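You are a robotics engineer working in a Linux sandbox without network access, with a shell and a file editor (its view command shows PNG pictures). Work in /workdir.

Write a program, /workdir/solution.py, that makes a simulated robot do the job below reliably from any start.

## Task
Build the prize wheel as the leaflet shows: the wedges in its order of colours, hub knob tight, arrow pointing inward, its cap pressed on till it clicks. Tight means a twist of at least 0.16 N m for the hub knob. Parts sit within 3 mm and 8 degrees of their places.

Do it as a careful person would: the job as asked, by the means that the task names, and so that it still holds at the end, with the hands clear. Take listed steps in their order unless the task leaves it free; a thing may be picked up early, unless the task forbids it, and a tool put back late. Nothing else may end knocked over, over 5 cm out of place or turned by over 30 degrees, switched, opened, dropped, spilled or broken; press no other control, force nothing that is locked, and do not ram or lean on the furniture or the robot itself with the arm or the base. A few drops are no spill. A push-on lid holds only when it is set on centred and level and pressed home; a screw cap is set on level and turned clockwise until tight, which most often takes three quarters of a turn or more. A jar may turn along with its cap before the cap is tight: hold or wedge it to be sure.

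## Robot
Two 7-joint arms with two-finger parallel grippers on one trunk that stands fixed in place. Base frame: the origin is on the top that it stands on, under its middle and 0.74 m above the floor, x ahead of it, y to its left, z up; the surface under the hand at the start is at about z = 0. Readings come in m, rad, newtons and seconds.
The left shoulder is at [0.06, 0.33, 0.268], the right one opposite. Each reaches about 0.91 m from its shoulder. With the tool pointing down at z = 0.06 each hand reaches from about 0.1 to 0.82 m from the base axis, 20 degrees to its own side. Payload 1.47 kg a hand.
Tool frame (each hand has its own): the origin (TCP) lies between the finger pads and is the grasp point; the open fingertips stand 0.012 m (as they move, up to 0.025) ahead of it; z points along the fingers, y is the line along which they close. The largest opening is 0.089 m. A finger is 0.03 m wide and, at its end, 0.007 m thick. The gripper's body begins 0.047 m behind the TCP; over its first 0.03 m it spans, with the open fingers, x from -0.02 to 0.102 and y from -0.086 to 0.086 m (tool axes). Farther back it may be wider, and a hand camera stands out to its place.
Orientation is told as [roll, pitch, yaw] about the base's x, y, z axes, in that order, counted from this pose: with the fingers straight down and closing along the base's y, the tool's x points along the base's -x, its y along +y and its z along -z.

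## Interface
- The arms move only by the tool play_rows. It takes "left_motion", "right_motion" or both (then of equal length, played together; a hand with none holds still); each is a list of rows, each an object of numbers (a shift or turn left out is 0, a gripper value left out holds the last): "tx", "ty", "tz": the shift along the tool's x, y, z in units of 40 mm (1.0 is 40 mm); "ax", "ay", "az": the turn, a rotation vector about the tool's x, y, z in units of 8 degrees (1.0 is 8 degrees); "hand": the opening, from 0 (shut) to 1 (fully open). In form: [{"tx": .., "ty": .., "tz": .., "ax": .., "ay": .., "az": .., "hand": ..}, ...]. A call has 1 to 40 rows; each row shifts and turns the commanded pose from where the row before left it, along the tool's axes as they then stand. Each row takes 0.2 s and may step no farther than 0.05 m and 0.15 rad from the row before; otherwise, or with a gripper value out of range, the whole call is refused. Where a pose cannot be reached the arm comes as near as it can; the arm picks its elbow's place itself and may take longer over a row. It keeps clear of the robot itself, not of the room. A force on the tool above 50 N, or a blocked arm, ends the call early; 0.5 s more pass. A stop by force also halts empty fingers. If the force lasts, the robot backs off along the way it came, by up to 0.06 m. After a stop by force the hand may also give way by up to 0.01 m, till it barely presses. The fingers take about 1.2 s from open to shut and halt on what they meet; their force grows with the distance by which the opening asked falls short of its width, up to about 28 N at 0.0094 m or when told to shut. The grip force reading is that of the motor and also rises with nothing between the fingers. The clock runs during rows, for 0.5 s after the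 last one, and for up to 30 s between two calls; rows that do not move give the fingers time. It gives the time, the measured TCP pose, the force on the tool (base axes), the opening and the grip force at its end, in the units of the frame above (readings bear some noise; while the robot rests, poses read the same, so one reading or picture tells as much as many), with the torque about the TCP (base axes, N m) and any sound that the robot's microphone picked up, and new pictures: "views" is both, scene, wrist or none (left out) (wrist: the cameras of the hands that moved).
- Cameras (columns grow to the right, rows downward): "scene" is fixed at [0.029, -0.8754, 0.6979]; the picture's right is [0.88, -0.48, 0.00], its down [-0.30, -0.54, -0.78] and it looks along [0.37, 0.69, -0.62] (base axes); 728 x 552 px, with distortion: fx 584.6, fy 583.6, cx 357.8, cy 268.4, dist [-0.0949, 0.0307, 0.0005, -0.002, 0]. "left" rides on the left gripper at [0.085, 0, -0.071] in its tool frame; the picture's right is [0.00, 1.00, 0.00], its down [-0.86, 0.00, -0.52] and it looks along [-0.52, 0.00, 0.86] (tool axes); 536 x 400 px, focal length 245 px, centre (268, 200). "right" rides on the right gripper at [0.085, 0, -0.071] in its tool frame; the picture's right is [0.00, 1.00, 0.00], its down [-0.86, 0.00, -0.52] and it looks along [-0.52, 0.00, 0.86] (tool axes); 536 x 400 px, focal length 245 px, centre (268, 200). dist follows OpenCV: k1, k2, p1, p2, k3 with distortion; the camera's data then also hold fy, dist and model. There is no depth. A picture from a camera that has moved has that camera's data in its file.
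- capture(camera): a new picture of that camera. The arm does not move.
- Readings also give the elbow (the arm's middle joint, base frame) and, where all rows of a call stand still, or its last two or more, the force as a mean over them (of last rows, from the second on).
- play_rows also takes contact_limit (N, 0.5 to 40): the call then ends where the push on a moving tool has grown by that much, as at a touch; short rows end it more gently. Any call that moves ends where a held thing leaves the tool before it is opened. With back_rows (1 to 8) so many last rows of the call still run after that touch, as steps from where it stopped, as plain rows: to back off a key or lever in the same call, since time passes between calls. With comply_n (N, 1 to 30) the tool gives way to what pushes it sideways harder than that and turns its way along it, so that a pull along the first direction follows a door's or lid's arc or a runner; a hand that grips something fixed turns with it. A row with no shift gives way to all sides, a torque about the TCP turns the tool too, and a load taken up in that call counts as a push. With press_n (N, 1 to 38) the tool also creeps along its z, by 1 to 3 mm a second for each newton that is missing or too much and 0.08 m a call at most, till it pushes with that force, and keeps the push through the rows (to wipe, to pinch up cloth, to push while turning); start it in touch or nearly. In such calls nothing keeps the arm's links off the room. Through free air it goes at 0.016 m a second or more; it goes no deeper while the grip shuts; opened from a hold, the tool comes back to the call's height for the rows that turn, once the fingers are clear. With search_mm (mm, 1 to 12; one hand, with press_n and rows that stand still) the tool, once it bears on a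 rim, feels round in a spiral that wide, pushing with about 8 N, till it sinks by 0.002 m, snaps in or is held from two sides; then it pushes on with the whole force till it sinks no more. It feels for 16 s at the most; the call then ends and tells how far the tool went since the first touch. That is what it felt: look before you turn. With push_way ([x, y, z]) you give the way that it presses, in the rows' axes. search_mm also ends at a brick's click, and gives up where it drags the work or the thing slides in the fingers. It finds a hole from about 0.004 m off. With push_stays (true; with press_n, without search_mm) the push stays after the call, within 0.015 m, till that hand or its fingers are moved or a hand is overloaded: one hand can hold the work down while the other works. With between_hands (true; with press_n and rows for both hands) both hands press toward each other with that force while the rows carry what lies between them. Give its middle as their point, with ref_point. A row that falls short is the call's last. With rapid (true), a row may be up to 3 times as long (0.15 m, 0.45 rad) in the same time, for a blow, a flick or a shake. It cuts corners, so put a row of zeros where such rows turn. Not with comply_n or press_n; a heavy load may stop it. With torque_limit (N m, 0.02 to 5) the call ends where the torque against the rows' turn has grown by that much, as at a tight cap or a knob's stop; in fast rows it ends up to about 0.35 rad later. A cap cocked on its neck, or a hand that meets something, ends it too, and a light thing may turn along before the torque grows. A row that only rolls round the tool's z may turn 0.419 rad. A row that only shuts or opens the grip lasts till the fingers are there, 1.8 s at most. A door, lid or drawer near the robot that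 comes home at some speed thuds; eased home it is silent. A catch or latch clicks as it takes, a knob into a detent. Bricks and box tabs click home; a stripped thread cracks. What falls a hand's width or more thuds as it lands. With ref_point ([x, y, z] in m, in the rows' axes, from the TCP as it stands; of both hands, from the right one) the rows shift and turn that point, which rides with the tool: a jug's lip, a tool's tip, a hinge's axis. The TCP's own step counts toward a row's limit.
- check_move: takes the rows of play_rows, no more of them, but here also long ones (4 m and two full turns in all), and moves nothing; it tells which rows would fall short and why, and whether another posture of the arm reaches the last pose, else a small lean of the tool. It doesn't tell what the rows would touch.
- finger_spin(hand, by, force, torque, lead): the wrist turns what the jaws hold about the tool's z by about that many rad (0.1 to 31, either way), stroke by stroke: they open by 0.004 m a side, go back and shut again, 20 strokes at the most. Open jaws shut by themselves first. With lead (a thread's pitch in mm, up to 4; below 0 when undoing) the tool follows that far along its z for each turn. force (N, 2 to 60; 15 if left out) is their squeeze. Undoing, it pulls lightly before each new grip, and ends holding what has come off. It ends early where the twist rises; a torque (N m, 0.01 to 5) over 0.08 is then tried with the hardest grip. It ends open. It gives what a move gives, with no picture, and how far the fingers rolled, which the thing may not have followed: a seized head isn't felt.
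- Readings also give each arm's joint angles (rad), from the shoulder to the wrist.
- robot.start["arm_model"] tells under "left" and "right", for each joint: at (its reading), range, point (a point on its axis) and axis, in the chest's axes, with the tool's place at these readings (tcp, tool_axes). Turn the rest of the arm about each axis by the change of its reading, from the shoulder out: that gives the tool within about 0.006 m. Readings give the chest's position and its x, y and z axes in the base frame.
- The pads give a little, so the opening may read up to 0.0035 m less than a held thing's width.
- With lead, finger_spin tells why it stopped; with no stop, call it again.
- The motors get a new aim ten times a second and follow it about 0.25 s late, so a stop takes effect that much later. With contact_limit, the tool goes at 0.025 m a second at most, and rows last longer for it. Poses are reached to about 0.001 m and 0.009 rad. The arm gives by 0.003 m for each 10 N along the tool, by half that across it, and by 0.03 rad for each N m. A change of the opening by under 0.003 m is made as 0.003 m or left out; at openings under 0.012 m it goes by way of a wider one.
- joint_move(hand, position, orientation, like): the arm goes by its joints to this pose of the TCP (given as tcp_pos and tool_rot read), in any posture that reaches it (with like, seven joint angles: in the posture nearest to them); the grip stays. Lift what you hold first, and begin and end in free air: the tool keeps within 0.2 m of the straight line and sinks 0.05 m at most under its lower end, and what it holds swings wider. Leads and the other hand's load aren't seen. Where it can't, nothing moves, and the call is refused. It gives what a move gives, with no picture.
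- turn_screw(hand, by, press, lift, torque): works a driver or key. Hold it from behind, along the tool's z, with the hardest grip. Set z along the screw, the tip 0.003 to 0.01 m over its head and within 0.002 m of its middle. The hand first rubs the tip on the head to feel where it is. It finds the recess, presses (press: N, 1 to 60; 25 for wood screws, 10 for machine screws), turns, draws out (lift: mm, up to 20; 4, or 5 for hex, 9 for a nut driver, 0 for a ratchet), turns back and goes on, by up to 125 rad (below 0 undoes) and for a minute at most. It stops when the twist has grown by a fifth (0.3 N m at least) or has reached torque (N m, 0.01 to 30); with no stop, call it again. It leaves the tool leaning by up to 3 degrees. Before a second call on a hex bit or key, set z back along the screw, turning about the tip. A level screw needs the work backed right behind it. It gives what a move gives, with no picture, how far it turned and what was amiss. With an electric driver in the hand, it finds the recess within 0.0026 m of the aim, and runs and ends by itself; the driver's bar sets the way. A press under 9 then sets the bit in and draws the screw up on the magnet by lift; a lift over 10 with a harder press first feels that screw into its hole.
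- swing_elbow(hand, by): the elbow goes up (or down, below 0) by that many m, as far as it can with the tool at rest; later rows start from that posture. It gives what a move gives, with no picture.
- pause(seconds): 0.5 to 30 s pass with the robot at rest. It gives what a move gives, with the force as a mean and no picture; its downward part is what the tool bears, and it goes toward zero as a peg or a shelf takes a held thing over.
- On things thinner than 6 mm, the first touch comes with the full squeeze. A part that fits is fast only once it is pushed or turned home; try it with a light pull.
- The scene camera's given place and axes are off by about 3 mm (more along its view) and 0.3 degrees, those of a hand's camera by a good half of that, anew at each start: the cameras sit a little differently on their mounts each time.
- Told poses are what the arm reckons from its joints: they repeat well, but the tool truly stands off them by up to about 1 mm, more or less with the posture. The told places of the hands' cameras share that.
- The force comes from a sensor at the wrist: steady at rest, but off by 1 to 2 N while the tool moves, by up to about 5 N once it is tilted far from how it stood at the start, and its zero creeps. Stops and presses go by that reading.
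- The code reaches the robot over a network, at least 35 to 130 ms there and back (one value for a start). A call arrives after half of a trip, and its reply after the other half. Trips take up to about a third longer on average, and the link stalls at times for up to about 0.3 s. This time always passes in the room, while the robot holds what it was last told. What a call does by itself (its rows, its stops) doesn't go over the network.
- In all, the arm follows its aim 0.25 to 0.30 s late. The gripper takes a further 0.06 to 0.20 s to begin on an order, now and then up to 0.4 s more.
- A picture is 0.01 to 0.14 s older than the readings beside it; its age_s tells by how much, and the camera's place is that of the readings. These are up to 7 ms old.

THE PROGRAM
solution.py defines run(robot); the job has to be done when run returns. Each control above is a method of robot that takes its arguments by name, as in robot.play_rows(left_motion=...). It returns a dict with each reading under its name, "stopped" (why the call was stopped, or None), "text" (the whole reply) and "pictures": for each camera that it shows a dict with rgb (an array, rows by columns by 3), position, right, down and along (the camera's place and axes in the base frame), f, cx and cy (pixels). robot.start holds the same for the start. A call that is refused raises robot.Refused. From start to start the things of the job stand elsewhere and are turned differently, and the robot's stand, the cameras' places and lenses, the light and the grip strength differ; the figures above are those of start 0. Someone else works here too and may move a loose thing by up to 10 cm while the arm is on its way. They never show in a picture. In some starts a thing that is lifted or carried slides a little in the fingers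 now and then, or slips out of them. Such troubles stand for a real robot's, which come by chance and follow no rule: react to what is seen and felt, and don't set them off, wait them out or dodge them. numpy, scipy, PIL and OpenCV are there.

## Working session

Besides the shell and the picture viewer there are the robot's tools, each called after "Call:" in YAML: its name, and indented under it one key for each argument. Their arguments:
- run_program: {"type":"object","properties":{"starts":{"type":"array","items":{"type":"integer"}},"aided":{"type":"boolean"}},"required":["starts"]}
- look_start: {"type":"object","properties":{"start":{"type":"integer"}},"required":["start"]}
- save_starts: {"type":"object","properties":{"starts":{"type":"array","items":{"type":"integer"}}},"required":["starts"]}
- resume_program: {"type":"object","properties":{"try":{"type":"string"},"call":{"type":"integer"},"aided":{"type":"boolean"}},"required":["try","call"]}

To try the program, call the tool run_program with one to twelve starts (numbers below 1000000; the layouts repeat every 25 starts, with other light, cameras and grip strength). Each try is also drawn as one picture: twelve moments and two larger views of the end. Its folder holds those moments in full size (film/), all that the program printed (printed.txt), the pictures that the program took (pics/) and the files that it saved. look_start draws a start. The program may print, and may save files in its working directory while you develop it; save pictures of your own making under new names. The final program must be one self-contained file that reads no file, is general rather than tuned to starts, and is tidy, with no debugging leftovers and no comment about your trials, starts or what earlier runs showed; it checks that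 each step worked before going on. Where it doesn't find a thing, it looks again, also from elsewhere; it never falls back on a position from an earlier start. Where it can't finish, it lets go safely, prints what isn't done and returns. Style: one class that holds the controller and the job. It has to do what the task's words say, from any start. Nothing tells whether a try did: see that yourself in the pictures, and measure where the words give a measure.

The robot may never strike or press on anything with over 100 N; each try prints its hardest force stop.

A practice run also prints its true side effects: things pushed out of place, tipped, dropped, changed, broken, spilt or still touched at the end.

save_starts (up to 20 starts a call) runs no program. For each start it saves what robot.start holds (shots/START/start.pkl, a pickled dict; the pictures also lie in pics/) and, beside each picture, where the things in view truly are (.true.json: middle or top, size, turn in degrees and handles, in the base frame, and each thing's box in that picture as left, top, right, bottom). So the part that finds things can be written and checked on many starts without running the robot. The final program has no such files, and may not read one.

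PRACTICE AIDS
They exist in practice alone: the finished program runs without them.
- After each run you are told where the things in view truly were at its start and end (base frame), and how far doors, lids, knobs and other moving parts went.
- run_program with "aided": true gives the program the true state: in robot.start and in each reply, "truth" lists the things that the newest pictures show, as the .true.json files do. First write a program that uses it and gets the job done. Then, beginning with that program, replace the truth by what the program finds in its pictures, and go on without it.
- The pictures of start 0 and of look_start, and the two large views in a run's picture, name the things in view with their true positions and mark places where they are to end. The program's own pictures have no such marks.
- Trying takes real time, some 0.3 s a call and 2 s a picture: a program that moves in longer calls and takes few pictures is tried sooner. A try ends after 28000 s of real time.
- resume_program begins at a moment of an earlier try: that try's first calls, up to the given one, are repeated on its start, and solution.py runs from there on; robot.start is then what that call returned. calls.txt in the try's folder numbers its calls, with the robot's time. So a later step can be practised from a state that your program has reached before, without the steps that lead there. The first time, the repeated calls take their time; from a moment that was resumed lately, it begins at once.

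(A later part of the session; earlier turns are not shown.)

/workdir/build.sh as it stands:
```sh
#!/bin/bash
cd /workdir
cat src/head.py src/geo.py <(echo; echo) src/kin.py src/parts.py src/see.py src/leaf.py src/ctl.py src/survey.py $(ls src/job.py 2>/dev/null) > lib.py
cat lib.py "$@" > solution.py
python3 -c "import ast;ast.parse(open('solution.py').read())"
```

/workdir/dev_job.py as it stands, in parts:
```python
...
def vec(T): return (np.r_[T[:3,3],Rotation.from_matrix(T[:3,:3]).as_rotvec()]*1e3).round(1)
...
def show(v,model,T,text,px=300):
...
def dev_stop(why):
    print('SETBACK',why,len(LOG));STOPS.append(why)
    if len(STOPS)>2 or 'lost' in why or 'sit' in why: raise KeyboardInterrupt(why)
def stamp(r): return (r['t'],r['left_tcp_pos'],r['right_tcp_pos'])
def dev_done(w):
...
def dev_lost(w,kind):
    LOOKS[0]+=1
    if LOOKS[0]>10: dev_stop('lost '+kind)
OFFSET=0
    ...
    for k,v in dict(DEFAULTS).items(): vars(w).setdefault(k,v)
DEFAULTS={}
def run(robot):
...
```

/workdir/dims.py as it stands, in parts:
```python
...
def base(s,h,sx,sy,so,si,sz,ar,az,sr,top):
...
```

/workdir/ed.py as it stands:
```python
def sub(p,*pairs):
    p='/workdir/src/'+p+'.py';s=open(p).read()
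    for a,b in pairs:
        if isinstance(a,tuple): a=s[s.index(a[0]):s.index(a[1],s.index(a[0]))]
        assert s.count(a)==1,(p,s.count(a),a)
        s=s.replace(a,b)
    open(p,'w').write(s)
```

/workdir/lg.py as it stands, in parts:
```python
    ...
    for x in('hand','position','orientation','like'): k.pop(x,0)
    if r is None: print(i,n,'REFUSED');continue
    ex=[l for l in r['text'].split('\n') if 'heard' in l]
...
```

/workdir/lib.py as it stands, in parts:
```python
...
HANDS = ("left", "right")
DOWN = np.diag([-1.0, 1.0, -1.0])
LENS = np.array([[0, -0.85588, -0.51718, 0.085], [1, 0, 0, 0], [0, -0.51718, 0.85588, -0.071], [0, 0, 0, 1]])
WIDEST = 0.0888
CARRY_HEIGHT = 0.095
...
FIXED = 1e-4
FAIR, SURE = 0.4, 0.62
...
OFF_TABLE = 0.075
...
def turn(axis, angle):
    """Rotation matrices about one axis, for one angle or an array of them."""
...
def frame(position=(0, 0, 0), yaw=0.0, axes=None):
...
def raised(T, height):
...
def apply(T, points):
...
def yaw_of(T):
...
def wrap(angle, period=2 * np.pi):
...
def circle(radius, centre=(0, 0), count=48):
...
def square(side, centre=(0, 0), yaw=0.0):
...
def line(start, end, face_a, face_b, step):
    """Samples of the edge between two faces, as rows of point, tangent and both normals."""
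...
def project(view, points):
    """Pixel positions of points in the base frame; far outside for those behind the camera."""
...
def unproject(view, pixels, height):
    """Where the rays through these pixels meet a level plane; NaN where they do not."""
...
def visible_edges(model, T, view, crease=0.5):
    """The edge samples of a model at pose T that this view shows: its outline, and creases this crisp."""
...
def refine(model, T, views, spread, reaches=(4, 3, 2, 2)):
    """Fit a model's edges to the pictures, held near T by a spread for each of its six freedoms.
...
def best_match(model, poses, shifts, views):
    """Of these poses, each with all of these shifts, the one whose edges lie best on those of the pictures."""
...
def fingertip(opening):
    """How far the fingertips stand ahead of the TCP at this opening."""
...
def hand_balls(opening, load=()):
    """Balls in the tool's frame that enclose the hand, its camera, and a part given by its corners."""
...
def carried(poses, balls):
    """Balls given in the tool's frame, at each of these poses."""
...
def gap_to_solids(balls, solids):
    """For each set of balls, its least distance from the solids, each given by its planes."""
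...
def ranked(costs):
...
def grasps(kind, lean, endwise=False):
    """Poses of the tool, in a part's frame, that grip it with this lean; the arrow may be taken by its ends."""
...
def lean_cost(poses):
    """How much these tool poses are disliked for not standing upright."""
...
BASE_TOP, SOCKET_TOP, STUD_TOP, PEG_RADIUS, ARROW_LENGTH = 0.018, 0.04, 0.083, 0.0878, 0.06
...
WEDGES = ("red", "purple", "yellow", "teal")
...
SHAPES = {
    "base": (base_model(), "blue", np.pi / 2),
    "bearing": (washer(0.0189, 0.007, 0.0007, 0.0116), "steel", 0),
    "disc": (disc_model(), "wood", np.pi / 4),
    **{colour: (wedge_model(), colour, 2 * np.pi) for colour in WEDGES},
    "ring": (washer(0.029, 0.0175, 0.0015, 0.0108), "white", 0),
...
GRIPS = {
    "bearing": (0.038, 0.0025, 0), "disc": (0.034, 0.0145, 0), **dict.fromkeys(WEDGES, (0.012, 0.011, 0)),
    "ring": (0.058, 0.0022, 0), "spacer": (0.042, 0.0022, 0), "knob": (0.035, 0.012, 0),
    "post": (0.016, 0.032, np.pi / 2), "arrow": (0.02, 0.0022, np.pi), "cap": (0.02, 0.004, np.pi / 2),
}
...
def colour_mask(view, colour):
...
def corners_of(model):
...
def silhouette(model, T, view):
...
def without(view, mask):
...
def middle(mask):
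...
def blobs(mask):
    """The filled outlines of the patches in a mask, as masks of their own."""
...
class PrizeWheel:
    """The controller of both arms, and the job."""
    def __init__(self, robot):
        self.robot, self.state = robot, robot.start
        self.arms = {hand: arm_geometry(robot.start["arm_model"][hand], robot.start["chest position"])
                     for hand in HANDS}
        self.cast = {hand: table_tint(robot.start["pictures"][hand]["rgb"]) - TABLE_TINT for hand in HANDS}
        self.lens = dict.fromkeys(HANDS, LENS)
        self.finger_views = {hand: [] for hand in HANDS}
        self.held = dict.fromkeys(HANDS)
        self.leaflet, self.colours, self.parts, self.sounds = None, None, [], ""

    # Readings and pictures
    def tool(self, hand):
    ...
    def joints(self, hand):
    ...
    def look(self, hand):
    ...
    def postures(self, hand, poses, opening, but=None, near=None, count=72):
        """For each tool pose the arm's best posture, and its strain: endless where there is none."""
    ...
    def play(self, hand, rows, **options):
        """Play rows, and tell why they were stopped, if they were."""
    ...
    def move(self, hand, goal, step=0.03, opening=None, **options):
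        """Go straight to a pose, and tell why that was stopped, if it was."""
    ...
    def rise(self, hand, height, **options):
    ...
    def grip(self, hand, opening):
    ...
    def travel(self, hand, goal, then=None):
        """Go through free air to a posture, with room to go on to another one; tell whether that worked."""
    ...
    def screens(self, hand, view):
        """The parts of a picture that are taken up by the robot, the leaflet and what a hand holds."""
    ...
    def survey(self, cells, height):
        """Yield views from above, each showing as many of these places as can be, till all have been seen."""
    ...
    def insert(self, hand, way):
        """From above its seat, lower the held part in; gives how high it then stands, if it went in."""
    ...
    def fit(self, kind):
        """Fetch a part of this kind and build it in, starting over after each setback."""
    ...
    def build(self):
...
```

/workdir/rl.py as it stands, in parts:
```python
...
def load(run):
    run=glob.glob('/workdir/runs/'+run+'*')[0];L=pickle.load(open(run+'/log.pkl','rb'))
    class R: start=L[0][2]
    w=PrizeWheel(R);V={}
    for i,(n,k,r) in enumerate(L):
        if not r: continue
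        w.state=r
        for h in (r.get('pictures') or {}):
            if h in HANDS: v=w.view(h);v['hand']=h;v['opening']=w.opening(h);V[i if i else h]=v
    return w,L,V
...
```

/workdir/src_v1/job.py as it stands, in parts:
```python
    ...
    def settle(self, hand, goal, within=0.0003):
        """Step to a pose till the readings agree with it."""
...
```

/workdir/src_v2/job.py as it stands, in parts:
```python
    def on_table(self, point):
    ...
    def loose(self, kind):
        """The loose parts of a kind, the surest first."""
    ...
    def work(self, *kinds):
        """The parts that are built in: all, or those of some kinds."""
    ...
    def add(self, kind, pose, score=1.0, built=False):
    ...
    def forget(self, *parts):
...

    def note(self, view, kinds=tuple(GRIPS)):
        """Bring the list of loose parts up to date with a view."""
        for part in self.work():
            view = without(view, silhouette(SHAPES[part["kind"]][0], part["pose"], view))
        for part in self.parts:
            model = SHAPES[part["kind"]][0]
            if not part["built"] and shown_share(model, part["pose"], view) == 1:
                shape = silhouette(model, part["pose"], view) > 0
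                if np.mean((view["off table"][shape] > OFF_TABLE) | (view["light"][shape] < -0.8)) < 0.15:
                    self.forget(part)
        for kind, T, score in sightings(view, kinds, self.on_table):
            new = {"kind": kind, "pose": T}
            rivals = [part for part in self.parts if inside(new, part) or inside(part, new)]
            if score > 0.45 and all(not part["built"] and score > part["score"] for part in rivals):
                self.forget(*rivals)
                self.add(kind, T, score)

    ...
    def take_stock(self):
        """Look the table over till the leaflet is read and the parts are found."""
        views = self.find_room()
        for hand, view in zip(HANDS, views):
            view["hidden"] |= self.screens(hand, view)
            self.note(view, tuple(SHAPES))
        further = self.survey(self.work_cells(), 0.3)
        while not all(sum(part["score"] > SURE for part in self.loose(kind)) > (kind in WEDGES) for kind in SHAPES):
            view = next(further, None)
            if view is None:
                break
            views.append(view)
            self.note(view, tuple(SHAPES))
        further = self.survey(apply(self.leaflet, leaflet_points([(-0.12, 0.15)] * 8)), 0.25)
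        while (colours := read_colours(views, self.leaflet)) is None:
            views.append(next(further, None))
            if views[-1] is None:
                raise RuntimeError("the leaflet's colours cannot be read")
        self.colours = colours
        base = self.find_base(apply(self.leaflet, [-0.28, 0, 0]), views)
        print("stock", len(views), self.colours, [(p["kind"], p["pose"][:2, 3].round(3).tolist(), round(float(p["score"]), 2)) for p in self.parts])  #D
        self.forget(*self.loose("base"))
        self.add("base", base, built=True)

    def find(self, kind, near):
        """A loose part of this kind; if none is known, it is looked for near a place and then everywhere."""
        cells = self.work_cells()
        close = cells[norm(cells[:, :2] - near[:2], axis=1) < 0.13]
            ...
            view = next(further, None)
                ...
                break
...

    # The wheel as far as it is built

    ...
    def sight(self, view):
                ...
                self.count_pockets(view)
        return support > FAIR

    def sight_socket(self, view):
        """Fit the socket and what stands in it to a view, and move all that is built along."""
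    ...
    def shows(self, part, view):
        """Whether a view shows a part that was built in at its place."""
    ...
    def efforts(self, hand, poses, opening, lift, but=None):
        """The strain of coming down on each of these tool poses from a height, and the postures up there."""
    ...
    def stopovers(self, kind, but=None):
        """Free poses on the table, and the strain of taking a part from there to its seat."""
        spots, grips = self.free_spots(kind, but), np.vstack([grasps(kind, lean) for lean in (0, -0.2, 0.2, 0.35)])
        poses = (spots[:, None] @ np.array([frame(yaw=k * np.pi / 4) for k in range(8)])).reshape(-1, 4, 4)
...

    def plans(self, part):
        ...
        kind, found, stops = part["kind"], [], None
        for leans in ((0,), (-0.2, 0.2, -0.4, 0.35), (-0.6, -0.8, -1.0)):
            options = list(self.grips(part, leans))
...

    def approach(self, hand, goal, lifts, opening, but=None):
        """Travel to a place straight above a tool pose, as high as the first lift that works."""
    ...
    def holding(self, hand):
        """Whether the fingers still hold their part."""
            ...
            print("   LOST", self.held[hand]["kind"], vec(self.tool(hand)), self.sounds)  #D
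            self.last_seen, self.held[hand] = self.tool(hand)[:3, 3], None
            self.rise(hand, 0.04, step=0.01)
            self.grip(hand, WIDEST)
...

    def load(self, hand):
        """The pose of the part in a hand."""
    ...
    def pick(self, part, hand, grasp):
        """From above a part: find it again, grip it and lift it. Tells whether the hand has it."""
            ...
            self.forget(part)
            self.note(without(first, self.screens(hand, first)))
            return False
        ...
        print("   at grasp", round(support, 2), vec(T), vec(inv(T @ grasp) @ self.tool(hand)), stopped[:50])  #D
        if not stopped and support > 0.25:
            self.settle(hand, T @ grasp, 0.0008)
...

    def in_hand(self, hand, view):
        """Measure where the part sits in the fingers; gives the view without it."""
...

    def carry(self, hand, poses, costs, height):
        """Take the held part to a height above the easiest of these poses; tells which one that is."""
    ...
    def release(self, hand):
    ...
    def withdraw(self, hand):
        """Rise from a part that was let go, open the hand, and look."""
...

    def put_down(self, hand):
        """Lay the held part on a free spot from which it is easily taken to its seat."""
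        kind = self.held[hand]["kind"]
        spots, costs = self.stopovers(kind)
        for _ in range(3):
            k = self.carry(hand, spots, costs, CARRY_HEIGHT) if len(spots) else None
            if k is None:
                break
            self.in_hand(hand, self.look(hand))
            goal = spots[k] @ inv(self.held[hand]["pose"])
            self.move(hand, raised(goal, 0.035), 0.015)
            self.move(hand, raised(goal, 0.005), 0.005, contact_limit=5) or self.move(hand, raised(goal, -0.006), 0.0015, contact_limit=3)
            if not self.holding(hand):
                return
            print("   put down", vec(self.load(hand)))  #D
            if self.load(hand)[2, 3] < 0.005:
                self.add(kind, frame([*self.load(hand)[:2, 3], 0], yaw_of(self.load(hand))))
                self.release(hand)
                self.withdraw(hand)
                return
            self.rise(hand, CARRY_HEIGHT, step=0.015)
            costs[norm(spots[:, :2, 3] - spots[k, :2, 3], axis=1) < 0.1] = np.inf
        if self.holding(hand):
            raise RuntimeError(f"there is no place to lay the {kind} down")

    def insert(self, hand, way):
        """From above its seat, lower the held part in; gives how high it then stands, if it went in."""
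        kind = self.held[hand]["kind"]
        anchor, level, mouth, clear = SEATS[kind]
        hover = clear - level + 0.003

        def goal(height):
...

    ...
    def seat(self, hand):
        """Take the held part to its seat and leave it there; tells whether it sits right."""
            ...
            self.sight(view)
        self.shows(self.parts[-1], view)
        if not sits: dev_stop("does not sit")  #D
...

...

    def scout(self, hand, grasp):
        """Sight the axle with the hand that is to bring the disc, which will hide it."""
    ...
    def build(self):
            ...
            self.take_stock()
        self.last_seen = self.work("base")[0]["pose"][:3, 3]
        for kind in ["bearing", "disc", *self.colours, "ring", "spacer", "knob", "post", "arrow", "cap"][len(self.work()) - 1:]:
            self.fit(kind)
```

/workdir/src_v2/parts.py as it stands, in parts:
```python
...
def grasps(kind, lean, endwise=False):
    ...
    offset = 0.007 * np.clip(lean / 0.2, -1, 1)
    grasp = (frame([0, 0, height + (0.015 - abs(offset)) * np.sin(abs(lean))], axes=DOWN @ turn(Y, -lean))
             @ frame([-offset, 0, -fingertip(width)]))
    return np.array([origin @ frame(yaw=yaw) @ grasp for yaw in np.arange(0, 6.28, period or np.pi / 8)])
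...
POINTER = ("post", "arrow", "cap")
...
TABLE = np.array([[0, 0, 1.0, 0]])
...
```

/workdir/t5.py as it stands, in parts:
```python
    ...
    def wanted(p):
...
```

View /workdir/tmp/a.png

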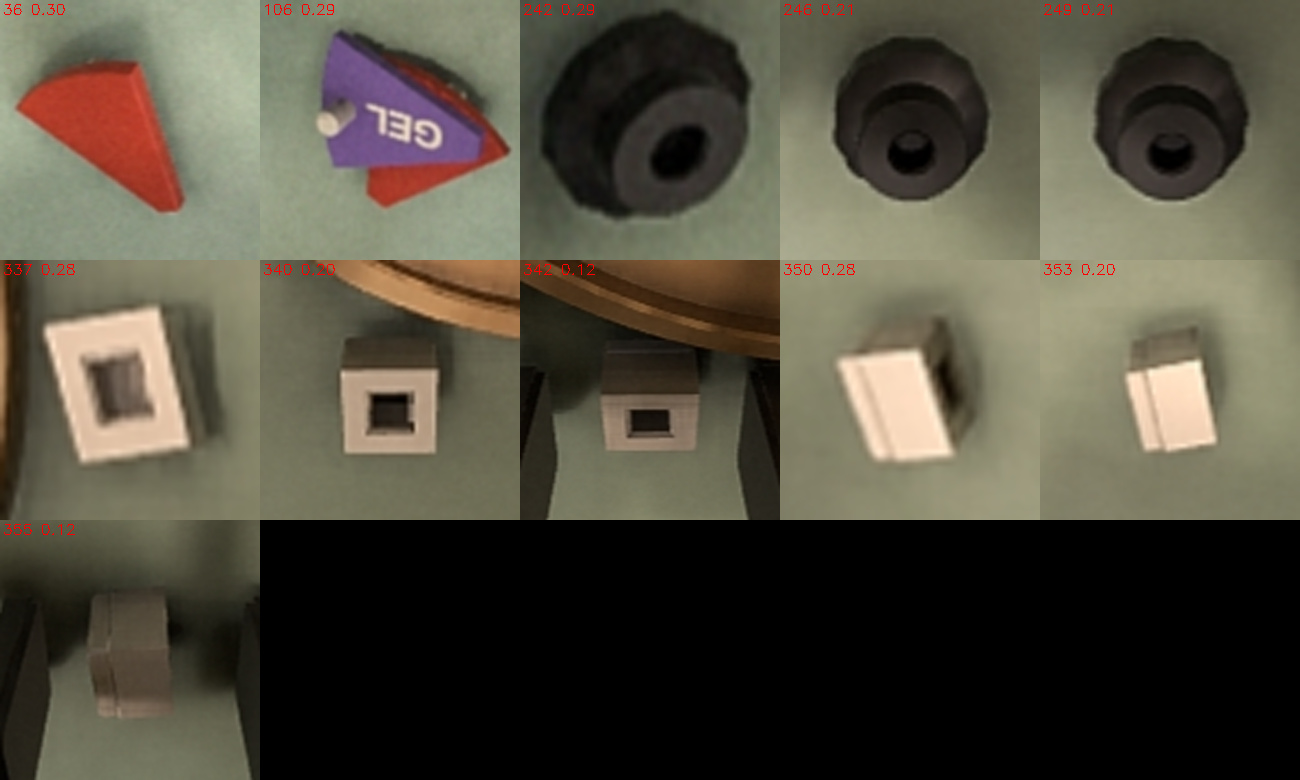

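```bash
cd /workdir && python3 - <<'E'
from ed import sub
sub('geo',
('''def prism(outline, low, high, step=0.002, foot=True, crisp=True, holes=()):
    """An upright convex solid: the edges that a camera may see, and its corners.

    The top edges of one that is not crisp count only where they are part of its outline.
    """
    edges = []
''','''def prism(outline, low, high, step=0.002, foot=True, crisp=True, holes=(), bores=()):
    """An upright convex solid, with holes from above and bores from below: its edges and its corners.

    The top edges of one that is not crisp count only where they are part of its outline.
    """
    edges = [line([*a, low], [*b, low], -Z, -Z, step) for ring in bores for a, b in zip(ring, np.roll(ring, -1, axis=0))]
'''),
('''    for edges, corners in model[::-1]:
''','''    for edges, corners in model[::-1] if eye[2] > 0 else model:
'''),
("(front_a & (edges[:, 11] > crease))","(front_a & (np.abs(edges[:, 11]) > crease))"))
sub('parts',
('''    "knob": ([prism(circle(0.012), 0, 0.0135), prism(circle(0.0175), 0.0135, 0.0237)], "black", 0),''',
'''    "knob": ([prism(circle(0.012), 0, 0.0135, bores=[circle(0.0048, count=24)]), prism(circle(0.0175), 0.0135, 0.0237)],
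             "black", 0),'''),
("0.0004, 0.015, 0.0013, crisp=False)]","0.0004, 0.015, 0.0013, crisp=False, bores=[square(0.0098)])]"),
('''def span(kind, grasp):''','''def pinches(kind):
    """Yield a part's width and the poses of the tool, in its frame, that grip it so from whatever side."""
    width, height, period = GRIPS[kind]
    ways = [(width, [0, 0, height + 0.004], np.arange(0, 6.28, period or np.pi / 8))]
    if kind in ENDS:
        ways.append((*ENDS[kind], (np.pi / 2, -np.pi / 2)))
    for width, point, yaws in ways:
        yield width, np.array([frame(point, yaw) @ frame(axes=DOWN @ turn(Y, lean)) @ frame([aside, 0, depth - fingertip(width)])
                               for yaw, lean, aside, depth in product(yaws, np.arange(32) * np.pi / 16, (0, -0.007, 0.007), (0.005, 0.001))])


def excess_lean(poses):
    """By how much these tool poses lean farther, about their closing line, than the hand can at the table."""
    lean = np.arctan2(poses[..., 2, 0], -poses[..., 2, 2])
    lean = wrap(lean - np.mean(LEANS)) + np.mean(LEANS)
    return lean - np.clip(lean, *LEANS)


def resting(kind, grasp, opening):
    """The pose in which a grasp lays a part on the table: as nearly upright as the hand can lean."""
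    T = frame(axes=turn(grasp[:3, 1], excess_lean(grasp)))
    balls = carried((T @ grasp)[None], hand_balls(opening, apply(inv(grasp), corners_of(SHAPES[kind][0]))))[0]
    return raised(T, -(balls[:, 2] - balls[:, 3]).min())


def span(kind, grasp):'''),
('''    return ARROW_LENGTH if kind == "arrow" and abs(grasp[0, 1]) > 0.7 else GRIPS[kind][0]''',
'''    return (ENDS if kind == "arrow" and abs(grasp[0, 1]) > 0.7 else GRIPS)[kind][0]'''),
('''(ARROW_LENGTH, frame([0.02, 0, 0], np.pi / 2)) if endwise''','''(ENDS[kind][0], frame([ENDS[kind][1][0], 0, 0], np.pi / 2)) if endwise'''),
('''BASE_TOP, SOCKET_TOP, STUD_TOP, PEG_RADIUS, ARROW_LENGTH = 0.018, 0.04, 0.083, 0.0878, 0.06''','''BASE_TOP, SOCKET_TOP, STUD_TOP, PEG_RADIUS = 0.018, 0.04, 0.083, 0.0878'''),
('''POINTER = ("post", "arrow", "cap")
''','''POINTER = ("post", "arrow", "cap")
REVERSIBLE = ("bearing", "ring", "spacer", "arrow")
'''),
('''# For each kind of part: the part that it goes on''','''# For the kinds that can also be gripped by their ends: their length and their middle.
ENDS = {"arrow": (0.06, (0.02, 0, 0.005)), **dict.fromkeys(WEDGES, (0.0804, (-0.027, 0, 0.004)))}

# For each kind of part: the part that it goes on'''))
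sub('head',('''STOPOVER = 2.0''','''LEANS = (-0.4, 1.15)
STOPOVER = 2.0'''))
sub('see',('''def sightings(view''','''def attitudes(kind):
    """Rotations that cover all the ways in which a part may lie."""
    k = np.arange(110 if kind in REVERSIBLE else 200)
    heading, tilt = turn(Z, 2.4 * k), turn(Y, np.arccos(1 - k / 100))
    return np.vstack([heading @ tilt @ heading.transpose(0, 2, 1) @ turn(Z, spin)
                      for spin in np.arange(0, SHAPES[kind][2] or 0.1, np.pi / 12)])


def any_pose(kind, views, patches, near):
    """The pose of a part that lies in whatever way and shows as these patches, and the support for it."""
    model, axes, ways = SHAPES[kind][0], attitudes(kind), circle(1, count=16)
    corners = corners_of(model)
    extents = np.hstack([(np.argwhere(patch)[:, ::-1] @ ways.T).max(0) for patch in patches])
    origins = near - axes @ corners.mean(0)
    for _ in range(2):
        points = origins[:, None] + corners @ axes.transpose(0, 2, 1)
        misfit = extents - np.hstack([(project(view, points) @ ways.T).max(1) for view in views])
        slopes = np.vstack([ways @ (project(view, near + 1e-3 * np.eye(3)) - project(view, near)).T / 1e-3 for view in views])
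        shifts = np.linalg.lstsq(slopes, misfit.T, rcond=None)[0].T
        origins, near = origins + shifts, near + shifts.mean(0)
    fits = []
    for k in np.argsort(np.abs(misfit - shifts @ slopes.T).mean(1))[:40]:
        T = best_match(model, [frame(origins[k], axes=axes[k])], np.mgrid[-3:4, -3:4, -3:4].reshape(3, -1).T * 0.0015, views)
        T, support = refine(model, T, views, [0.005] * 3 + [0.2, 0.2, 0.2 if SHAPES[kind][2] else FIXED], (5, 4, 3, 2, 2))
        count = sum(len(visible_edges(model, T, view)) for view in views)
        fits.append((np.sqrt(count) * (support - 0.3), T, support))
    print("      any", [(round(f[0], 1), round(f[2], 2), round(np.degrees(np.arccos(f[1][2, 2])))) for f in sorted(fits, key=lambda fit: -fit[0])[::4]])  #D
    return max(fits, key=lambda fit: fit[0])[1:]


def sightings(view'''))
sub('survey',('''    def work_cells(self):''','''    def circle_round(self, spot):
        """Yield close views of a place from up to three sides."""
        poses = np.array([frame(spot, yaw) @ frame(axes=DOWN @ turn(Y, lean)) @ frame([0, 0, -0.1])
                          for yaw in np.arange(12) * np.pi / 6 for lean in (0, 0.4, 0.8)])
        stations = [(hand, q, cost + dislike, (T @ LENS)[:3, 3]) for hand in HANDS
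                    for T, dislike, q, cost in zip(poses, lean_cost(poses) / 4, *self.postures(hand, poses, WIDEST, count=48))
                    if np.isfinite(cost)]
        taken = []
        while stations and len(taken) < 3:
            costs = [cost + 0.2 * np.abs(q - self.joints(hand)).max()
                     + sum(40 * max(0.15 - norm(eye - before), 0) + 2 * (hand != used) for used, before in taken)
                     for hand, q, cost, eye in stations]
            hand, q, _, eye = stations.pop(int(np.argmin(costs)))
            if self.travel(hand, q):
                taken.append((hand, eye))
                seen = self.look(hand)
                yield without(seen, self.screens(hand, seen))

    def work_cells(self):'''))
E
python3 - <<'E'
import numpy as np,sys
sys.path.insert(0,'/workdir')
import subprocess;subprocess.run('/workdir/build.sh dev_job.py',shell=True,cwd='/workdir')
from lib import *
np.set_printoptions(precision=3,suppress=True)
for lean in (0,-.4,.35,-1.0,-1.4,.8):
    g=grasps('post',lean)[0];print(lean,g[2,:3],excess_lean(g),(resting('post',g,.016)@g)[2])
E
```

```text
0 [ 0.  0. -1.] 0.0 [ 0.     0.    -1.     0.057]
-0.4 [ 0.389  0.    -0.921] 0.0 [ 0.389  0.    -0.921  0.061]
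0.35 [-0.343  0.    -0.939] 0.0 [-0.343  0.    -0.939  0.061]
-1.0 [ 0.841  0.    -0.54 ] 0.0 [ 0.841  0.    -0.54   0.058]
-1.4 [ 0.985  0.    -0.17 ] 0.25000000000000044 [0.997 0.    0.079 0.087]
0.8 [-0.717  0.    -0.697] -0.3999999999999998 [-0.932  0.    -0.362  0.073]
```

```bash
cd /workdir && python3 - <<'E'
from ed import sub
sub('parts',("turn(grasp[:3, 1], excess_lean(grasp))","turn(grasp[:3, 1], -excess_lean(grasp))"),
('''axes=DOWN @ turn(Y, -lean))
             @ frame([-offset, 0,''','''axes=DOWN @ turn(Y, lean))
             @ frame([offset, 0,'''))
sub('ctl',('''        self.leaflet, self.colours, self.parts, self.sounds = None, None, [], ""
''','''        self.leaflet, self.colours, self.first_view = None, None, None
        self.parts, self.sounds = [], ""
        self.last_seen, self.astray = None, False
'''))
sub('job',
("for lean in (0, -0.2, 0.2, 0.35)])","for lean in (0, 0.2, -0.2, -0.35)])"),
("((0,), (-0.2, 0.2, -0.4, 0.35), (-0.6, -0.8, -1.0))","((0,), (0.2, -0.2, 0.4, -0.35), (0.6, 0.8, 1.0))"),
(('''    def find(self, kind, near):''','''    # The wheel as far as it is built'''),'''    def strays(self, kind, view):
        """Patches of about the size and colour of a kind of part, which no known part accounts for."""
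        model, colour, _ = SHAPES[kind]
        odd = ((view["off table"] > OFF_TABLE) & (view["hidden"] == 0)).astype(np.uint8)
        for part in self.parts:
            if part["built"] or part["score"] > SURE:
                solids, usual, _ = SHAPES[part["kind"]]
                own = cv2.dilate(silhouette(solids[:1], part["pose"], view), np.ones((7, 7), np.uint8))
                odd[own & cv2.dilate(colour_mask(view, usual), np.ones((3, 3), np.uint8)) > 0] = 0
                odd[silhouette(solids[1:], part["pose"], view) > 0] = 0
        for patch in blobs(odd):
            spot, area = unproject(view, middle(patch), 0.015)[0], cv2.countNonZero(patch)
            if self.on_table(spot) and cv2.countNonZero(patch & colour_mask(view, colour)) > 0.15 * area:
                size = area / max(cv2.countNonZero(silhouette(model, frame(spot), view)), 1)
                if 0.2 < size < 3.5:
                    yield abs(np.log(size)), spot, patch

    def examine(self, kind, spot):
        """Look at a place from several sides; if a part of this kind lies there in whatever way, note it."""
        views, patches, size = [], [], np.ptp(corners_of(SHAPES[kind][0]), axis=0).max()
        for view in self.circle_round(spot):
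            found = [(misfit + norm(there - spot) / size, patch) for misfit, there, patch in self.strays(kind, view)
                     if norm(there - spot) < 0.05 + size / 2]
            print("   strays", [round(f[0], 2) for f in found])  #D
            if found:
                views.append(view)
                patches.append(min(found, key=lambda item: item[0])[1])
            elif not views:
                return
        if len(views) > 1:
            T, support = any_pose(kind, views, patches, spot)
            print("   examined", kind, round(support, 2), vec(T), round(np.degrees(np.arccos(T[2, 2]))))  #D
            for view in views: show(view, SHAPES[kind][0], T, "any")  #D
            if support > FAIR:
                self.forget(*(part for part in self.parts if part["score"] <= SURE))
                self.add(kind, frame([*T[:2, 3], 0], yaw_of(T)) if stands(kind, T) else T, 2.0)
                self.astray = False

    def find(self, kind):
        """A loose part of this kind; one that is astray or not known is looked for nearby and then everywhere."""
        cells, examined = self.work_cells(), []
        close = cells[norm(cells[:, :2] - self.last_seen[:2], axis=1) < 0.13]

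        def missing():
            return self.astray or not any(part["score"] > SURE for part in self.loose(kind))

        further = chain(self.survey(close, 0.25), self.survey(cells, 0.3), self.survey(cells, 0.18))
        while missing() and (view := next(further, None)):
            self.note(view, [other for other in self.wanted() if other != kind or not self.astray])
            print("   looked for", kind, len(LOG) - 1, [round(p["score"], 2) for p in self.loose(kind)], [(round(s[0], 2), s[1].round(3)) for s in self.strays(kind, view)])  #D
            for _, spot, _ in sorted(self.strays(kind, view), key=lambda stray: stray[0]):
                if missing() and sum(norm(spot - before) < 0.04 for before in examined) < 2:
                    examined.append(spot)
                    self.examine(kind, spot)
            dev_lost(self, kind)  #D
        self.astray = False
        if not self.loose(kind):
            raise RuntimeError(f"the {kind} is not to be found")
        return self.loose(kind)[0]

'''),
('''    def note(self, view, kinds=tuple(GRIPS)):''','''    def wanted(self):
        """The kinds of the parts that are still to be built in, in their order."""
        return ["base", "bearing", "disc", *self.colours, "ring", "spacer", "knob", *POINTER][len(self.work()):]

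    def note(self, view, kinds):'''),
('''        for kind, T, score in sightings(view, kinds, self.on_table):''','''        for kind, T, score in sightings(view, dict.fromkeys(kinds), self.on_table):'''),
('''            self.note(view, tuple(SHAPES))
        further = self.survey(self.work''','''            self.note(view, SHAPES)
        further = self.survey(self.work'''),
('''            self.note(view, tuple(SHAPES))
        further = self.survey(apply''','''            self.note(view, SHAPES)
        further = self.survey(apply'''),
('''        self.add("base", base, built=True)
''','''        self.add("base", base, built=True)
        self.last_seen = base[:3, 3]
'''),
('''        return support > FAIR

    def count_pockets''','''        return support > FAIR and (tinted > FAIR or colour == "white")

    def count_pockets'''),
('''            self.last_seen, self.held[hand] = self.tool(hand)[:3, 3], None
''','''            self.last_seen, self.astray, self.held[hand] = self.tool(hand)[:3, 3], True, None
'''),
('''            self.note(without(first, self.screens(hand, first)))''','''            self.note(without(first, self.screens(hand, first)), self.wanted())'''),
(('''        if not stopped and support > 0.25:''','''    def in_hand('''),'''        if not stopped and support > 0.25 and self.take(hand, part, T, grasp, width):
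            self.rise(hand, (start - self.tool(hand))[2, 3], step=0.02)
            return self.holding(hand)
        self.move(hand, start, 0.02)
        self.grip(hand, WIDEST)
        return False

    def take(self, hand, part, T, grasp, width):
        """Shut the fingers on a part at pose T; they open again unless they feel its width."""
        opening = self.opening(hand)
        self.settle(hand, T @ grasp, 0.0008)
        if norm((T @ grasp - self.tool(hand))[:3, 3]) > 0.003:
            return False
        self.grip(hand, 0)
        if abs(self.opening(hand) - width) > 0.003:
            print("   WIDTH", self.opening(hand))  #D
            self.grip(hand, opening)
            return False
        pose = inv(self.tool(hand)) @ T
        pose[1, 3] = inv(grasp)[1, 3]
        self.held[hand] = {"kind": part["kind"], "pose": pose}
        self.forget(part)
        return True

    def rescue(self, part):
        """Take up a part that lies tumbled or askew, and lay it down as nearly upright as can be."""
        options = []
        for width, poses in pinches(part["kind"]):
            opening, goals = min(width + 0.016, WIDEST), part["pose"] @ poses
            balls = carried(goals, hand_balls(width))
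            usable = (goals[:, 2, 2] < -0.75) & (np.abs(goals[:, 2, 1]) < 0.5) & (gap_to_solids(balls, [TABLE]) > 0.0005)
            poses, goals = poses[usable], goals[usable]
            hold = norm(apply(frame(), [0, 0, 0]))
            for hand in HANDS if len(poses) else ():
                costs = (self.efforts(hand, goals, opening, 0.06)[0] + 6 * np.abs(excess_lean(poses))
                         + (lean_cost(goals) + lean_cost(poses)) / 10 + 3 * np.abs(goals[:, 2, 1]))
                options += [(costs[k], hand, poses[k], width, opening) for k in ranked(costs)[:4]]
        for cost, hand, grasp, width, opening in sorted(options, key=lambda option: option[0]):
            goal = part["pose"] @ grasp
            print(f"t={self.state['t']} c{len(LOG)} rescue", hand, round(cost, 2), width, vec(grasp)[:3], goal[2, :3], grasp[2, :3], excess_lean(grasp))  #D
            if self.approach(hand, goal, (0.08, 0.06), opening):
                break
        else:
            raise RuntimeError(f"the {part['kind']} lies where it cannot be gripped")
        self.last_seen, self.astray = goal[:3, 3], True
        self.move(hand, raised(goal, 0.04), 0.02, opening)
        if not self.move(hand, goal, 0.005, contact_limit=5, views="wrist") and self.take(hand, part, part["pose"], grasp, width):
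            if self.rise(hand, 0.03, step=0.005, contact_limit=15) and self.holding(hand):
                self.release(hand)
            elif self.holding(hand):
                self.rise(hand, max(0.03, CARRY_HEIGHT + 0.02 - self.load(hand)[2, 3]), step=0.02)
                return self.put_down(hand)
        self.forget(part)
        self.withdraw(hand)

'''),
(('''    def put_down(self, hand):''','''    def insert('''),'''    def put_down(self, hand):
        """Lay the held part on a free spot from which it is easily taken to its seat."""
        kind = self.held[hand]["kind"]
        spots, costs = self.stopovers(kind)
        spots = spots @ resting(kind, inv(self.held[hand]["pose"]), self.opening(hand))
        for _ in range(3):
            k = self.carry(hand, spots, costs, CARRY_HEIGHT) if len(spots) and self.holding(hand) else None
            if k is None:
                break
            if not self.astray:
                self.in_hand(hand, self.look(hand))
            goal = spots[k] @ inv(self.held[hand]["pose"])
            self.move(hand, raised(goal, 0.035), 0.015)
            if not self.move(hand, raised(goal, 0.005), 0.005, contact_limit=5, views="wrist"):
                self.move(hand, raised(goal, -0.006), 0.0015, contact_limit=3)
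            if not self.holding(hand):
                return
            print("   put down", vec(self.load(hand)), vec(spots[k]), len(LOG))  #D
            if (self.load(hand) - spots[k])[2, 3] < 0.005:
                self.last_seen = self.load(hand)[:3, 3]
                if not self.astray:
                    self.add(kind, frame([*self.last_seen[:2], 0], yaw_of(self.load(hand))))
                self.release(hand)
                self.withdraw(hand)
                return
            self.rise(hand, CARRY_HEIGHT, step=0.015)
            costs[norm(spots[:, :2, 3] - spots[k, :2, 3], axis=1) < 0.1] = np.inf
        if self.holding(hand):
            raise RuntimeError(f"there is no place to lay the {kind} down")

'''),
(('''        self.shows(self.parts[-1], view)''','''    def scout('''),'''        if not (sits and any(self.shows(self.parts[-1], seen) for seen in chain([view], self.circle_round(seat[:3, 3])))):
            dev_stop("not seated")  #D
            self.forget(self.parts[-1])
            self.last_seen, self.astray = seat[:3, 3], True
        return not self.astray

    # The job

    def fetch(self, kind, tried):
        """Pick up a part of this kind, in a way not tried yet if there is one; gives the hand, if it can be seated."""
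        for part in self.loose(kind):
            lift, plans = max(CARRY_HEIGHT - part["pose"][2, 3], 0.05), self.plans(part)
            plans.sort(key=lambda plan: plan[0] + sum(np.allclose(part["pose"] @ plan[2], T, atol=0.02) for T in tried))
            for cost, hand, grasp, direct in plans[:16]:
                print(f"t={self.state['t']} c{len(LOG)}", kind, hand, round(cost, 2), "direct" if direct else "RELAY", "lean", round(np.arcsin(grasp[2, 0]), 2), "yaw", round(np.arctan2(grasp[0, 1], grasp[1, 1]), 2))  #D
                if kind == "disc" and direct:
                    self.scout(hand, grasp)
                if self.approach(hand, part["pose"] @ grasp, (lift, 0.07, 0.05), span(kind, grasp) + 0.022, part):
                    tried.append(part["pose"] @ grasp)
                    if self.pick(part, hand, grasp):
                        return hand if direct else self.put_down(hand)
                    return None
        raise RuntimeError(f"the {kind} is out of reach")

    def fit(self, kind):
        """Fetch a part of this kind and build it in, starting over after each setback."""
        tried = []
        for _ in range(12):
            part = self.find(kind)
            if not stands(kind, part["pose"]):
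                self.rescue(part)
            elif (hand := self.fetch(kind, tried)) and self.seat(hand):
                dev_done(self)  #D
                return
        raise RuntimeError(f"the {kind} could not be fitted")

'''),
(('''        self.last_seen = self.work("base")[0]["pose"][:3, 3]
        for kind in''','''            self.fit(kind)'''),'''        for kind in self.wanted():
'''))
sub('job',('''            hold = norm(apply(frame(), [0, 0, 0]))
''',''))
sub('parts',('''def span(kind, grasp):''','''def stands(kind, T):
    """Whether a part at this pose stands on the table the right way up."""
    return abs(T[2, 3]) < 0.003 and T[2, 2] > 0.99


def span(kind, grasp):'''))
E
sed -i 's/def stands(kind, T)/def stands(T)/; s/stands(kind, T)/stands(T)/; s/stands(kind, part\["pose"\])/stands(part["pose"])/' src/parts.py src/job.py
sed -i "s/^DEFAULTS={}/DEFAULTS={'astray':False}/; s/ or 'sit' in why//; s/LOOKS\[0\]>10/LOOKS[0]>25/" dev_job.py; ./build.sh dev_job.py; ls runs/022_start67/self* runs/022_start52/self*; tail -8 src/job.py
```

```text
runs/022_start52/self105.pkl
runs/022_start52/self125.pkl
runs/022_start52/self145.pkl
runs/022_start52/self165.pkl
runs/022_start52/self185.pkl
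runs/022_start52/self203.pkl
runs/022_start52/self225.pkl
runs/022_start52/self245.pkl
runs/022_start52/self262.pkl
runs/022_start52/self288.pkl
runs/022_start52/self308.pkl
runs/022_start52/self325.pkl
runs/022_start52/self350.pkl
runs/022_start52/self46.pkl
runs/022_start52/self69.pkl
runs/022_start52/self90.pkl
runs/022_start67/self104.pkl
runs/022_start67/self122.pkl
runs/022_start67/self151.pkl
runs/022_start67/self174.pkl
runs/022_start67/self192.pkl
runs/022_start67/self214.pkl
runs/022_start67/self236.pkl
runs/022_start67/self259.pkl
runs/022_start67/self274.pkl
runs/022_start67/self50.pkl
runs/022_start67/self87.pkl
            self.refind_work()
            goals = self.seats("disc") @ grasp

    def build(self):
        if not self.parts:  #D
            self.take_stock()
        for kind in self.wanted():
            self.fit(kind)
```

```bash
cd /workdir && sed -n '1,3p;272,278p' runs/022_start67/calls.txt | cut -c1-160; wc -l runs/022_start67/calls.txt; python3 - <<'E'
import pickle
L=pickle.load(open('/workdir/runs/022_start67/log.pkl','rb'));print(len(L),L[274][0],L[274][2]['t'])
E
sed -i "s/    if not r:/    if not r or 't' not in r:/; s/if r is None/if r is None or 't' not in r/" lg.py rl.py; sed -n 1,14p lg.py | cut -c1-200
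```

```text
1 3.3 s joint_move
2 4.2 s play_rows
3 7.2 s joint_move
272 436.8 s play_rows
273 438.1 s play_rows
274 441.0 s play_rows
275 443.6 s joint_move
276 446.4 s joint_move
277 446.5 s check_move
278 447.4 s play_rows
309 runs/022_start67/calls.txt
310 play_rows 441.0
import sys,pickle,glob,numpy as np
np.set_printoptions(precision=2,suppress=True,linewidth=220)
run=glob.glob('/workdir/runs/'+sys.argv[1]+'*')[0];L=pickle.load(open(run+'/log.pkl','rb'))
a,b=[int(x) if x else None for x in sys.argv[2].split(':')]
for i in list(range(len(L)))[a:b]:
    n,k,r=L[i];k=dict(k);h=k.get('hand') or ('left' if 'left_motion' in k else 'right')
    rows=k.pop(h+'_motion',None);d=''
    if rows:
        s=np.sum([[x.get(c,0) for c in('tx','ty','tz','ax','ay','az')] for x in rows],0)*[40,40,40,8,8,8]
        d=f"{len(rows)}r {s.round(1)} "+str([round(x['hand']*88.8,1) for x in rows if 'hand' in x] or '')
    for x in('hand','position','orientation','like'): k.pop(x,0)
    if r is None or 't' not in r: print(i,n,'REFUSED');continue
    ex=[l for l in r['text'].split('\n') if 'heard' in l]
    print(i,f"t{r['t']}",n[:5],h[0],d,k or '',(np.array(r[h+'_tcp_pos'])*1e3).round(1),'F',r[h+'_force'],'T',r[h+'_torque'],'w',round(r[h+'_gripper_width']*1e3,1),(r['stopped'] or '')[:int(sys.argv[3]
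```

```bash
cd /workdir && sed -i "s/        if not r: continue/        if not r or 't' not in r: continue/" rl.py && cat > dev_x4.py <<'E'
old_seat=PrizeWheel.seat
def seat(w,hand):
    kind=w.held[hand]['kind']
    if DROPS.get(kind):
        off=DROPS[kind].pop(0)
        if off is not None:
            B=w.work('base')[0]['pose'];w.carry(hand,np.array([B@frame([*off,.05],k*np.pi/4) for k in range(8)]),0,.1)
        if w.holding(hand):
            print('FORCED DROP',kind,off,len(LOG));w.grip(hand,w.opening(hand)+.012);w.play(hand,[{}]*2);w.rise(hand,.03);w.grip(hand,0);w.holding(hand)
        return False
    return old_seat(w,hand)
PrizeWheel.seat=seat
E
echo "DROPS={'knob':[None],'post':[None],'arrow':[(.03,.06)],'cap':[None]}" > tmp/d.py; ./build.sh dev_job.py dev_x4.py tmp/d.py
```

```text
(no output)
```

Call:
resume_program:
  try: "022_start67"
  call: 274

```text
start 67: the program ran to its end; ended at 985 s after 213 calls; force stops 0; side effects: none; picture: runs/025_start67/film.png
truly, at the start (base frame, m): wheel base middle [0.363, 0.085, 0.042], turned -90.0 degrees; thrust bearing middle [0.064, -0.141, 0.006], turned -79.0 degrees; wheel disc middle [0.397, -0.222, 0.015], turned -74.0 degrees; teal wedge middle [0.172, 0.269, 0.013], turned 39.0 degrees; yellow wedge middle [0.144, 0.483, 0.013], turned -83.0 degrees; purple wedge middle [0.347, 0.579, 0.013], turned -76.0 degrees; red wedge middle [0.135, 0.145, 0.013], turned 5.0 degrees; teal wedge middle [0.62, 0.497, 0.013], turned 166.0 degrees; yellow wedge middle [0.528, 0.383, 0.013], turned -75.0 degrees; purple wedge middle [0.316, 0.292, 0.013], turned -115.0 degrees; red wedge middle [0.402, 0.446, 0.013], turned 132.0 degrees; keeper ring middle [0.131, 0.042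, 0.006], turned 130.0 degrees; brass spacer middle [0.181, -0.134, 0.005], turned 72.0 degrees; pointer post middle [0.523, 0.144, 0.037], turned -100.0 degrees; pointer arrow middle [0.539, -0.42, 0.005], turned 134.0 degrees; hub knob middle [0.718, -0.376, 0.014], turned -71.0 degrees
truly, at the end (base frame, m): wheel base middle [0.362, 0.085, 0.042], turned -90.0 degrees; wheel disc middle [0.363, 0.085, 0.047], turned -1.0 degrees; teal wedge middle [0.363, 0.147, 0.051], turned 89.0 degrees; yellow wedge middle [0.405, 0.042, 0.051], turned -46.0 degrees; purple wedge middle [0.424, 0.085, 0.051], turned -1.0 degrees; red wedge middle [0.319, 0.043, 0.051], turned -135.0 degrees; teal wedge middle [0.362, 0.024, 0.051], turned -90.0 degrees; yellow wedge middle [0.32, 0.129, 0.051], turned 135.0 degrees; purple wedge middle [0.302, 0.086, 0.051], turned 179.0 degrees; red wedge middle [0.407, 0.128, 0.051], turned 45.0 degrees; keeper ring middle [0.363, 0.086, 0.052], turned 84.0 degrees; brass spacer middle [0.363, 0.085, 0.067], turned 105.0 degrees; pointer post middle [0.55, 0.141, 0.008], turned -102.0 degrees; pointer arrow middle [0.539, -0.42, 0.005], turned 134.0 degrees; hub knob middle [0.362, 0.085, 0.087], turned 35.0 degrees; pointer cap middle [0.702, -0.219, 0.008], turned -88.0 degrees
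resumed (np.float64(0.00019999999999997797), '/workdir/runs/022_start67/self274.pkl')
wall 1350 cpu 34 built 14                                 ^^^^^^^^^^^^^^^^^^^^^^^^^^^^
KeyboardInterrupt: lost post
```

```bash
cd /workdir && grep -v "fits\|in hand\|sight\|lower\|^  File\|^    [a-z~^]" runs/025_start67/out.txt | cut -c1-260 | head -90
```

```text
t=441.0 c1 spacer left 0.37 direct lean 0.0 yaw -0.39
   seen 0.9 [-1.5  1.4 -0.   0.  -0.  -0. ]
   at grasp 0.77 [ 180.4 -134.2    0.1    0.    -0.     0. ] [ 0.6  0.1 -0.7 -2.  -0.   1.7] 
STOPPED 10 joint_move stopped (left hand): the held thing left the tool; the commanded pose is now the measured one
   LOST spacer [  290.8   -40.7   131.2  1446.2 -2761.3     7.7] 
   looked for spacer 15 [] [(np.float64(0.98), array([ 0.069, -0.012,  0.015])), (np.float64(0.02), array([ 0.269, -0.076,  0.015])), (np.float64(1.0), array([ 0.636, -0.136,  0.015]))]
   strays [np.float64(1.09)]
   strays [np.float64(0.89)]
   strays [np.float64(1.69)]
      any [(np.float64(-2.0), np.float64(0.19), 41), (np.float64(-2.3), np.float64(0.17), 60), (np.float64(-2.5), np.float64(0.15), 29), (np.float64(-2.6), np.float64(0.15), 35), (np.float64(-2.7), np.float64(0.14), 27), (np.float64(-2.7), np.float64(0.14), 59
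   examined spacer 0.19 [ 257.1  -42.5  -13.  -701.4  122.1  -50.2] 41
   strays []
   strays [np.float64(1.6)]
   strays []
   strays []
   looked for spacer 37 [] [(np.float64(0.0), array([ 0.266, -0.07 ,  0.015]))]
   strays [np.float64(0.34)]
   strays [np.float64(0.49)]
   strays [np.float64(0.29)]
      any [(np.float64(10.0), np.float64(0.88), 1), (np.float64(10.0), np.float64(0.88), 1), (np.float64(9.9), np.float64(0.88), 1), (np.float64(9.8), np.float64(0.87), 1), (np.float64(9.8), np.float64(0.87), 1), (np.float64(9.8), np.float64(0.87), 0), (np.flo
   examined spacer 0.88 [266.3 -72.6   0.4   8.7 -18.2  -2.3] 1
t=524.3 c45 spacer left 0.26 direct lean 0.0 yaw -1.18
   seen 0.88 [ 0.6 -0.6  0.   0.  -0.  -0. ]
   at grasp 0.84 [267.  -72.8   0.1  -0.    0.   -2.4] [-0.6  0.6  0.9 -2.  -0.   5.7] 
   shows spacer 0.78 0.94 [ 0.2 -0.3 -0.2  0.   0.   0. ] 88
t=559.5 c68 knob right 3.02 direct lean 0.0 yaw 0.79
   seen 0.88 [ 0.5  1.1  0.  -0.  -0.  -0. ]
   at grasp 0.71 [ 718.2 -376.     0.1   -0.    -0.    -0. ] [ 0.1 -0.1  0.4  4.   2.  -3.4] 
FORCED DROP knob None 75
   LOST knob [  718.2  -375.9   161.8 -1197.  -2903.8     2.9] 
   looked for knob 82 [] [(np.float64(0.52), array([ 0.721, -0.353,  0.015]))]
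   strays [np.float64(0.59)]
   strays [np.float64(0.48)]
   strays [np.float64(0.74)]
      any [(np.float64(7.9), np.float64(0.75), 61), (np.float64(3.4), np.float64(0.51), 39), (np.float64(2.7), np.float64(0.48), 23), (np.float64(2.5), np.float64(0.47), 10), (np.float64(2.2), np.float64(0.43), 47), (np.float64(1.7), np.float64(0.4), 47), (np.
   examined knob 0.75 [ 729.5 -347.8    9.6  516.8 -926.5  -52.7] 61
t=593.6 c89 rescue right 1.41 0.035 [ 6.6  2.7 39.3] [-0.447  0.126 -0.886] [ 0.556  0.    -0.831] 0.0
   put down [ 458.2 -200.1    1.4   -0.5   -2.4  782.7] [ 457.9 -200.3    0.     0.     0.   785.4] 103
   looked for knob 106 [] [(np.float64(0.79), array([ 0.069, -0.015,  0.015])), (np.float64(0.01), array([ 0.701, -0.144,  0.015])), (np.float64(0.48), array([ 0.461, -0.197,  0.015]))]
   strays []
   strays [np.float64(0.45)]
   strays [np.float64(0.42)]
   strays [np.float64(0.52)]
      any [(np.float64(8.7), np.float64(0.87), 1), (np.float64(5.1), np.float64(0.63), 15), (np.float64(1.0), np.float64(0.36), 68), (np.float64(0.3), np.float64(0.31), 115), (np.float64(0.0), np.float64(0.3), 169), (np.float64(-0.1), np.float64(0.3), 158), (n
   examined knob 0.87 [ 459.  -200.3    0.3   -6.    12.6   -0. ] 1
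t=657.5 c118 knob left 0.04 direct lean 0.0 yaw 0.39
   seen 0.91 [ 0.2  0.2 -0.   0.   0.   0. ]
   at grasp 0.66 [ 459.4 -200.2    0.1   -0.    -0.    -0. ] [ 0.8 -0.6  1.3 -5.  -0.   2.3] 
   turned [0.524, -5.585] [362.4  84.8  81.6  -0.1  -0.3 105. ] [-2.1, 1.0, 4.6] None
   pulled True 0.3 [362.4  84.8  81.6  -0.1  -0.3 103. ] [-0.4, -0.1, -0.2] stopped in row 3 (left hand): the force on the tool changed by as much as was asked; the commanded pose now lies on the row's line, as far along as the tool got
   spin 749.3 [362.2  84.9  78.8  -0.1  -0.3 100. ] 0.0523 ['fingers rolled: 15.708', 'strokes: 6']
   spin 816.1 [362.2  84.9  75.8  -0.1  -0.3 267. ] 0.0523 ['fingers rolled: 15.533', 'strokes: 6']
STOPPED 140 finger_spin the twist at the wrist rose to the torque asked for
   spin 854.4 [ 362.2   84.    74.3   -8.5    1.3 1435. ] 0.0523 ['fingers rolled: 5.393', 'strokes: 4', 'stopped: the twist at the wrist rose to the torque asked for']
   shows knob 0.79 0.79 [-0.5 -0.  -0.4 -0.  -0.   0.1] 77
t=858.3 c143 post left 0.07 direct lean 0.0 yaw 0.0
   seen 0.85 [  -0.7    0.4   -0.    -0.    -0.  -150.3]
   at grasp 0.86 [ 523.3  144.1   -0.1   -0.    -0.  1385.1] [ 1.5 -1.2  0.4 -5.  -1.  17.1] 
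FORCED DROP post None 151
   LOST post [  523.7   145.    181.4 -2005.9  2415.6    -8. ]  thud
   looked for post 158 [] []
   looked for post 160 [] [(np.float64(0.36), array([0.539, 0.137, 0.015]))]
   strays [np.float64(1.36)]
   strays []
   strays []
   looked for post 168 [] [(np.float64(0.53), array([0.539, 0.151, 0.015]))]
   strays []
   looked for post 172 [] []
   looked for post 174 [] [(np.float64(0.17), array([0.545, 0.139, 0.015]))]
   looked for post 176 [] []
   looked for post 178 [] []
   looked for post 180 [] [(np.float64(0.9), array([0.548, 0.151, 0.015]))]
   looked for post 182 [] []
   looked for post 184 [] []
   looked for post 186 [] []
   looked for post 188 [] [(np.float64(0.24), array([0.538, 0.145, 0.015]))]
   looked for post 190 [] []
   looked for post 195 [] []
   looked for post 199 [] []
   looked for post 201 [] [(np.float64(0.24), array([0.555, 0.148, 0.015]))]
   looked for post 203 [] []
   looked for post 205 [] []
   looked for post 207 [] [(np.float64(0.37), array([0.539, 0.139, 0.015]))]
   looked for post 209 [] [(np.float64(0.96), array([0.545, 0.156, 0.015]))]
   looked for post 211 [] []
   looked for post 213 [] []
SETBACK lost post 214
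Traceback (most recent call last):
```

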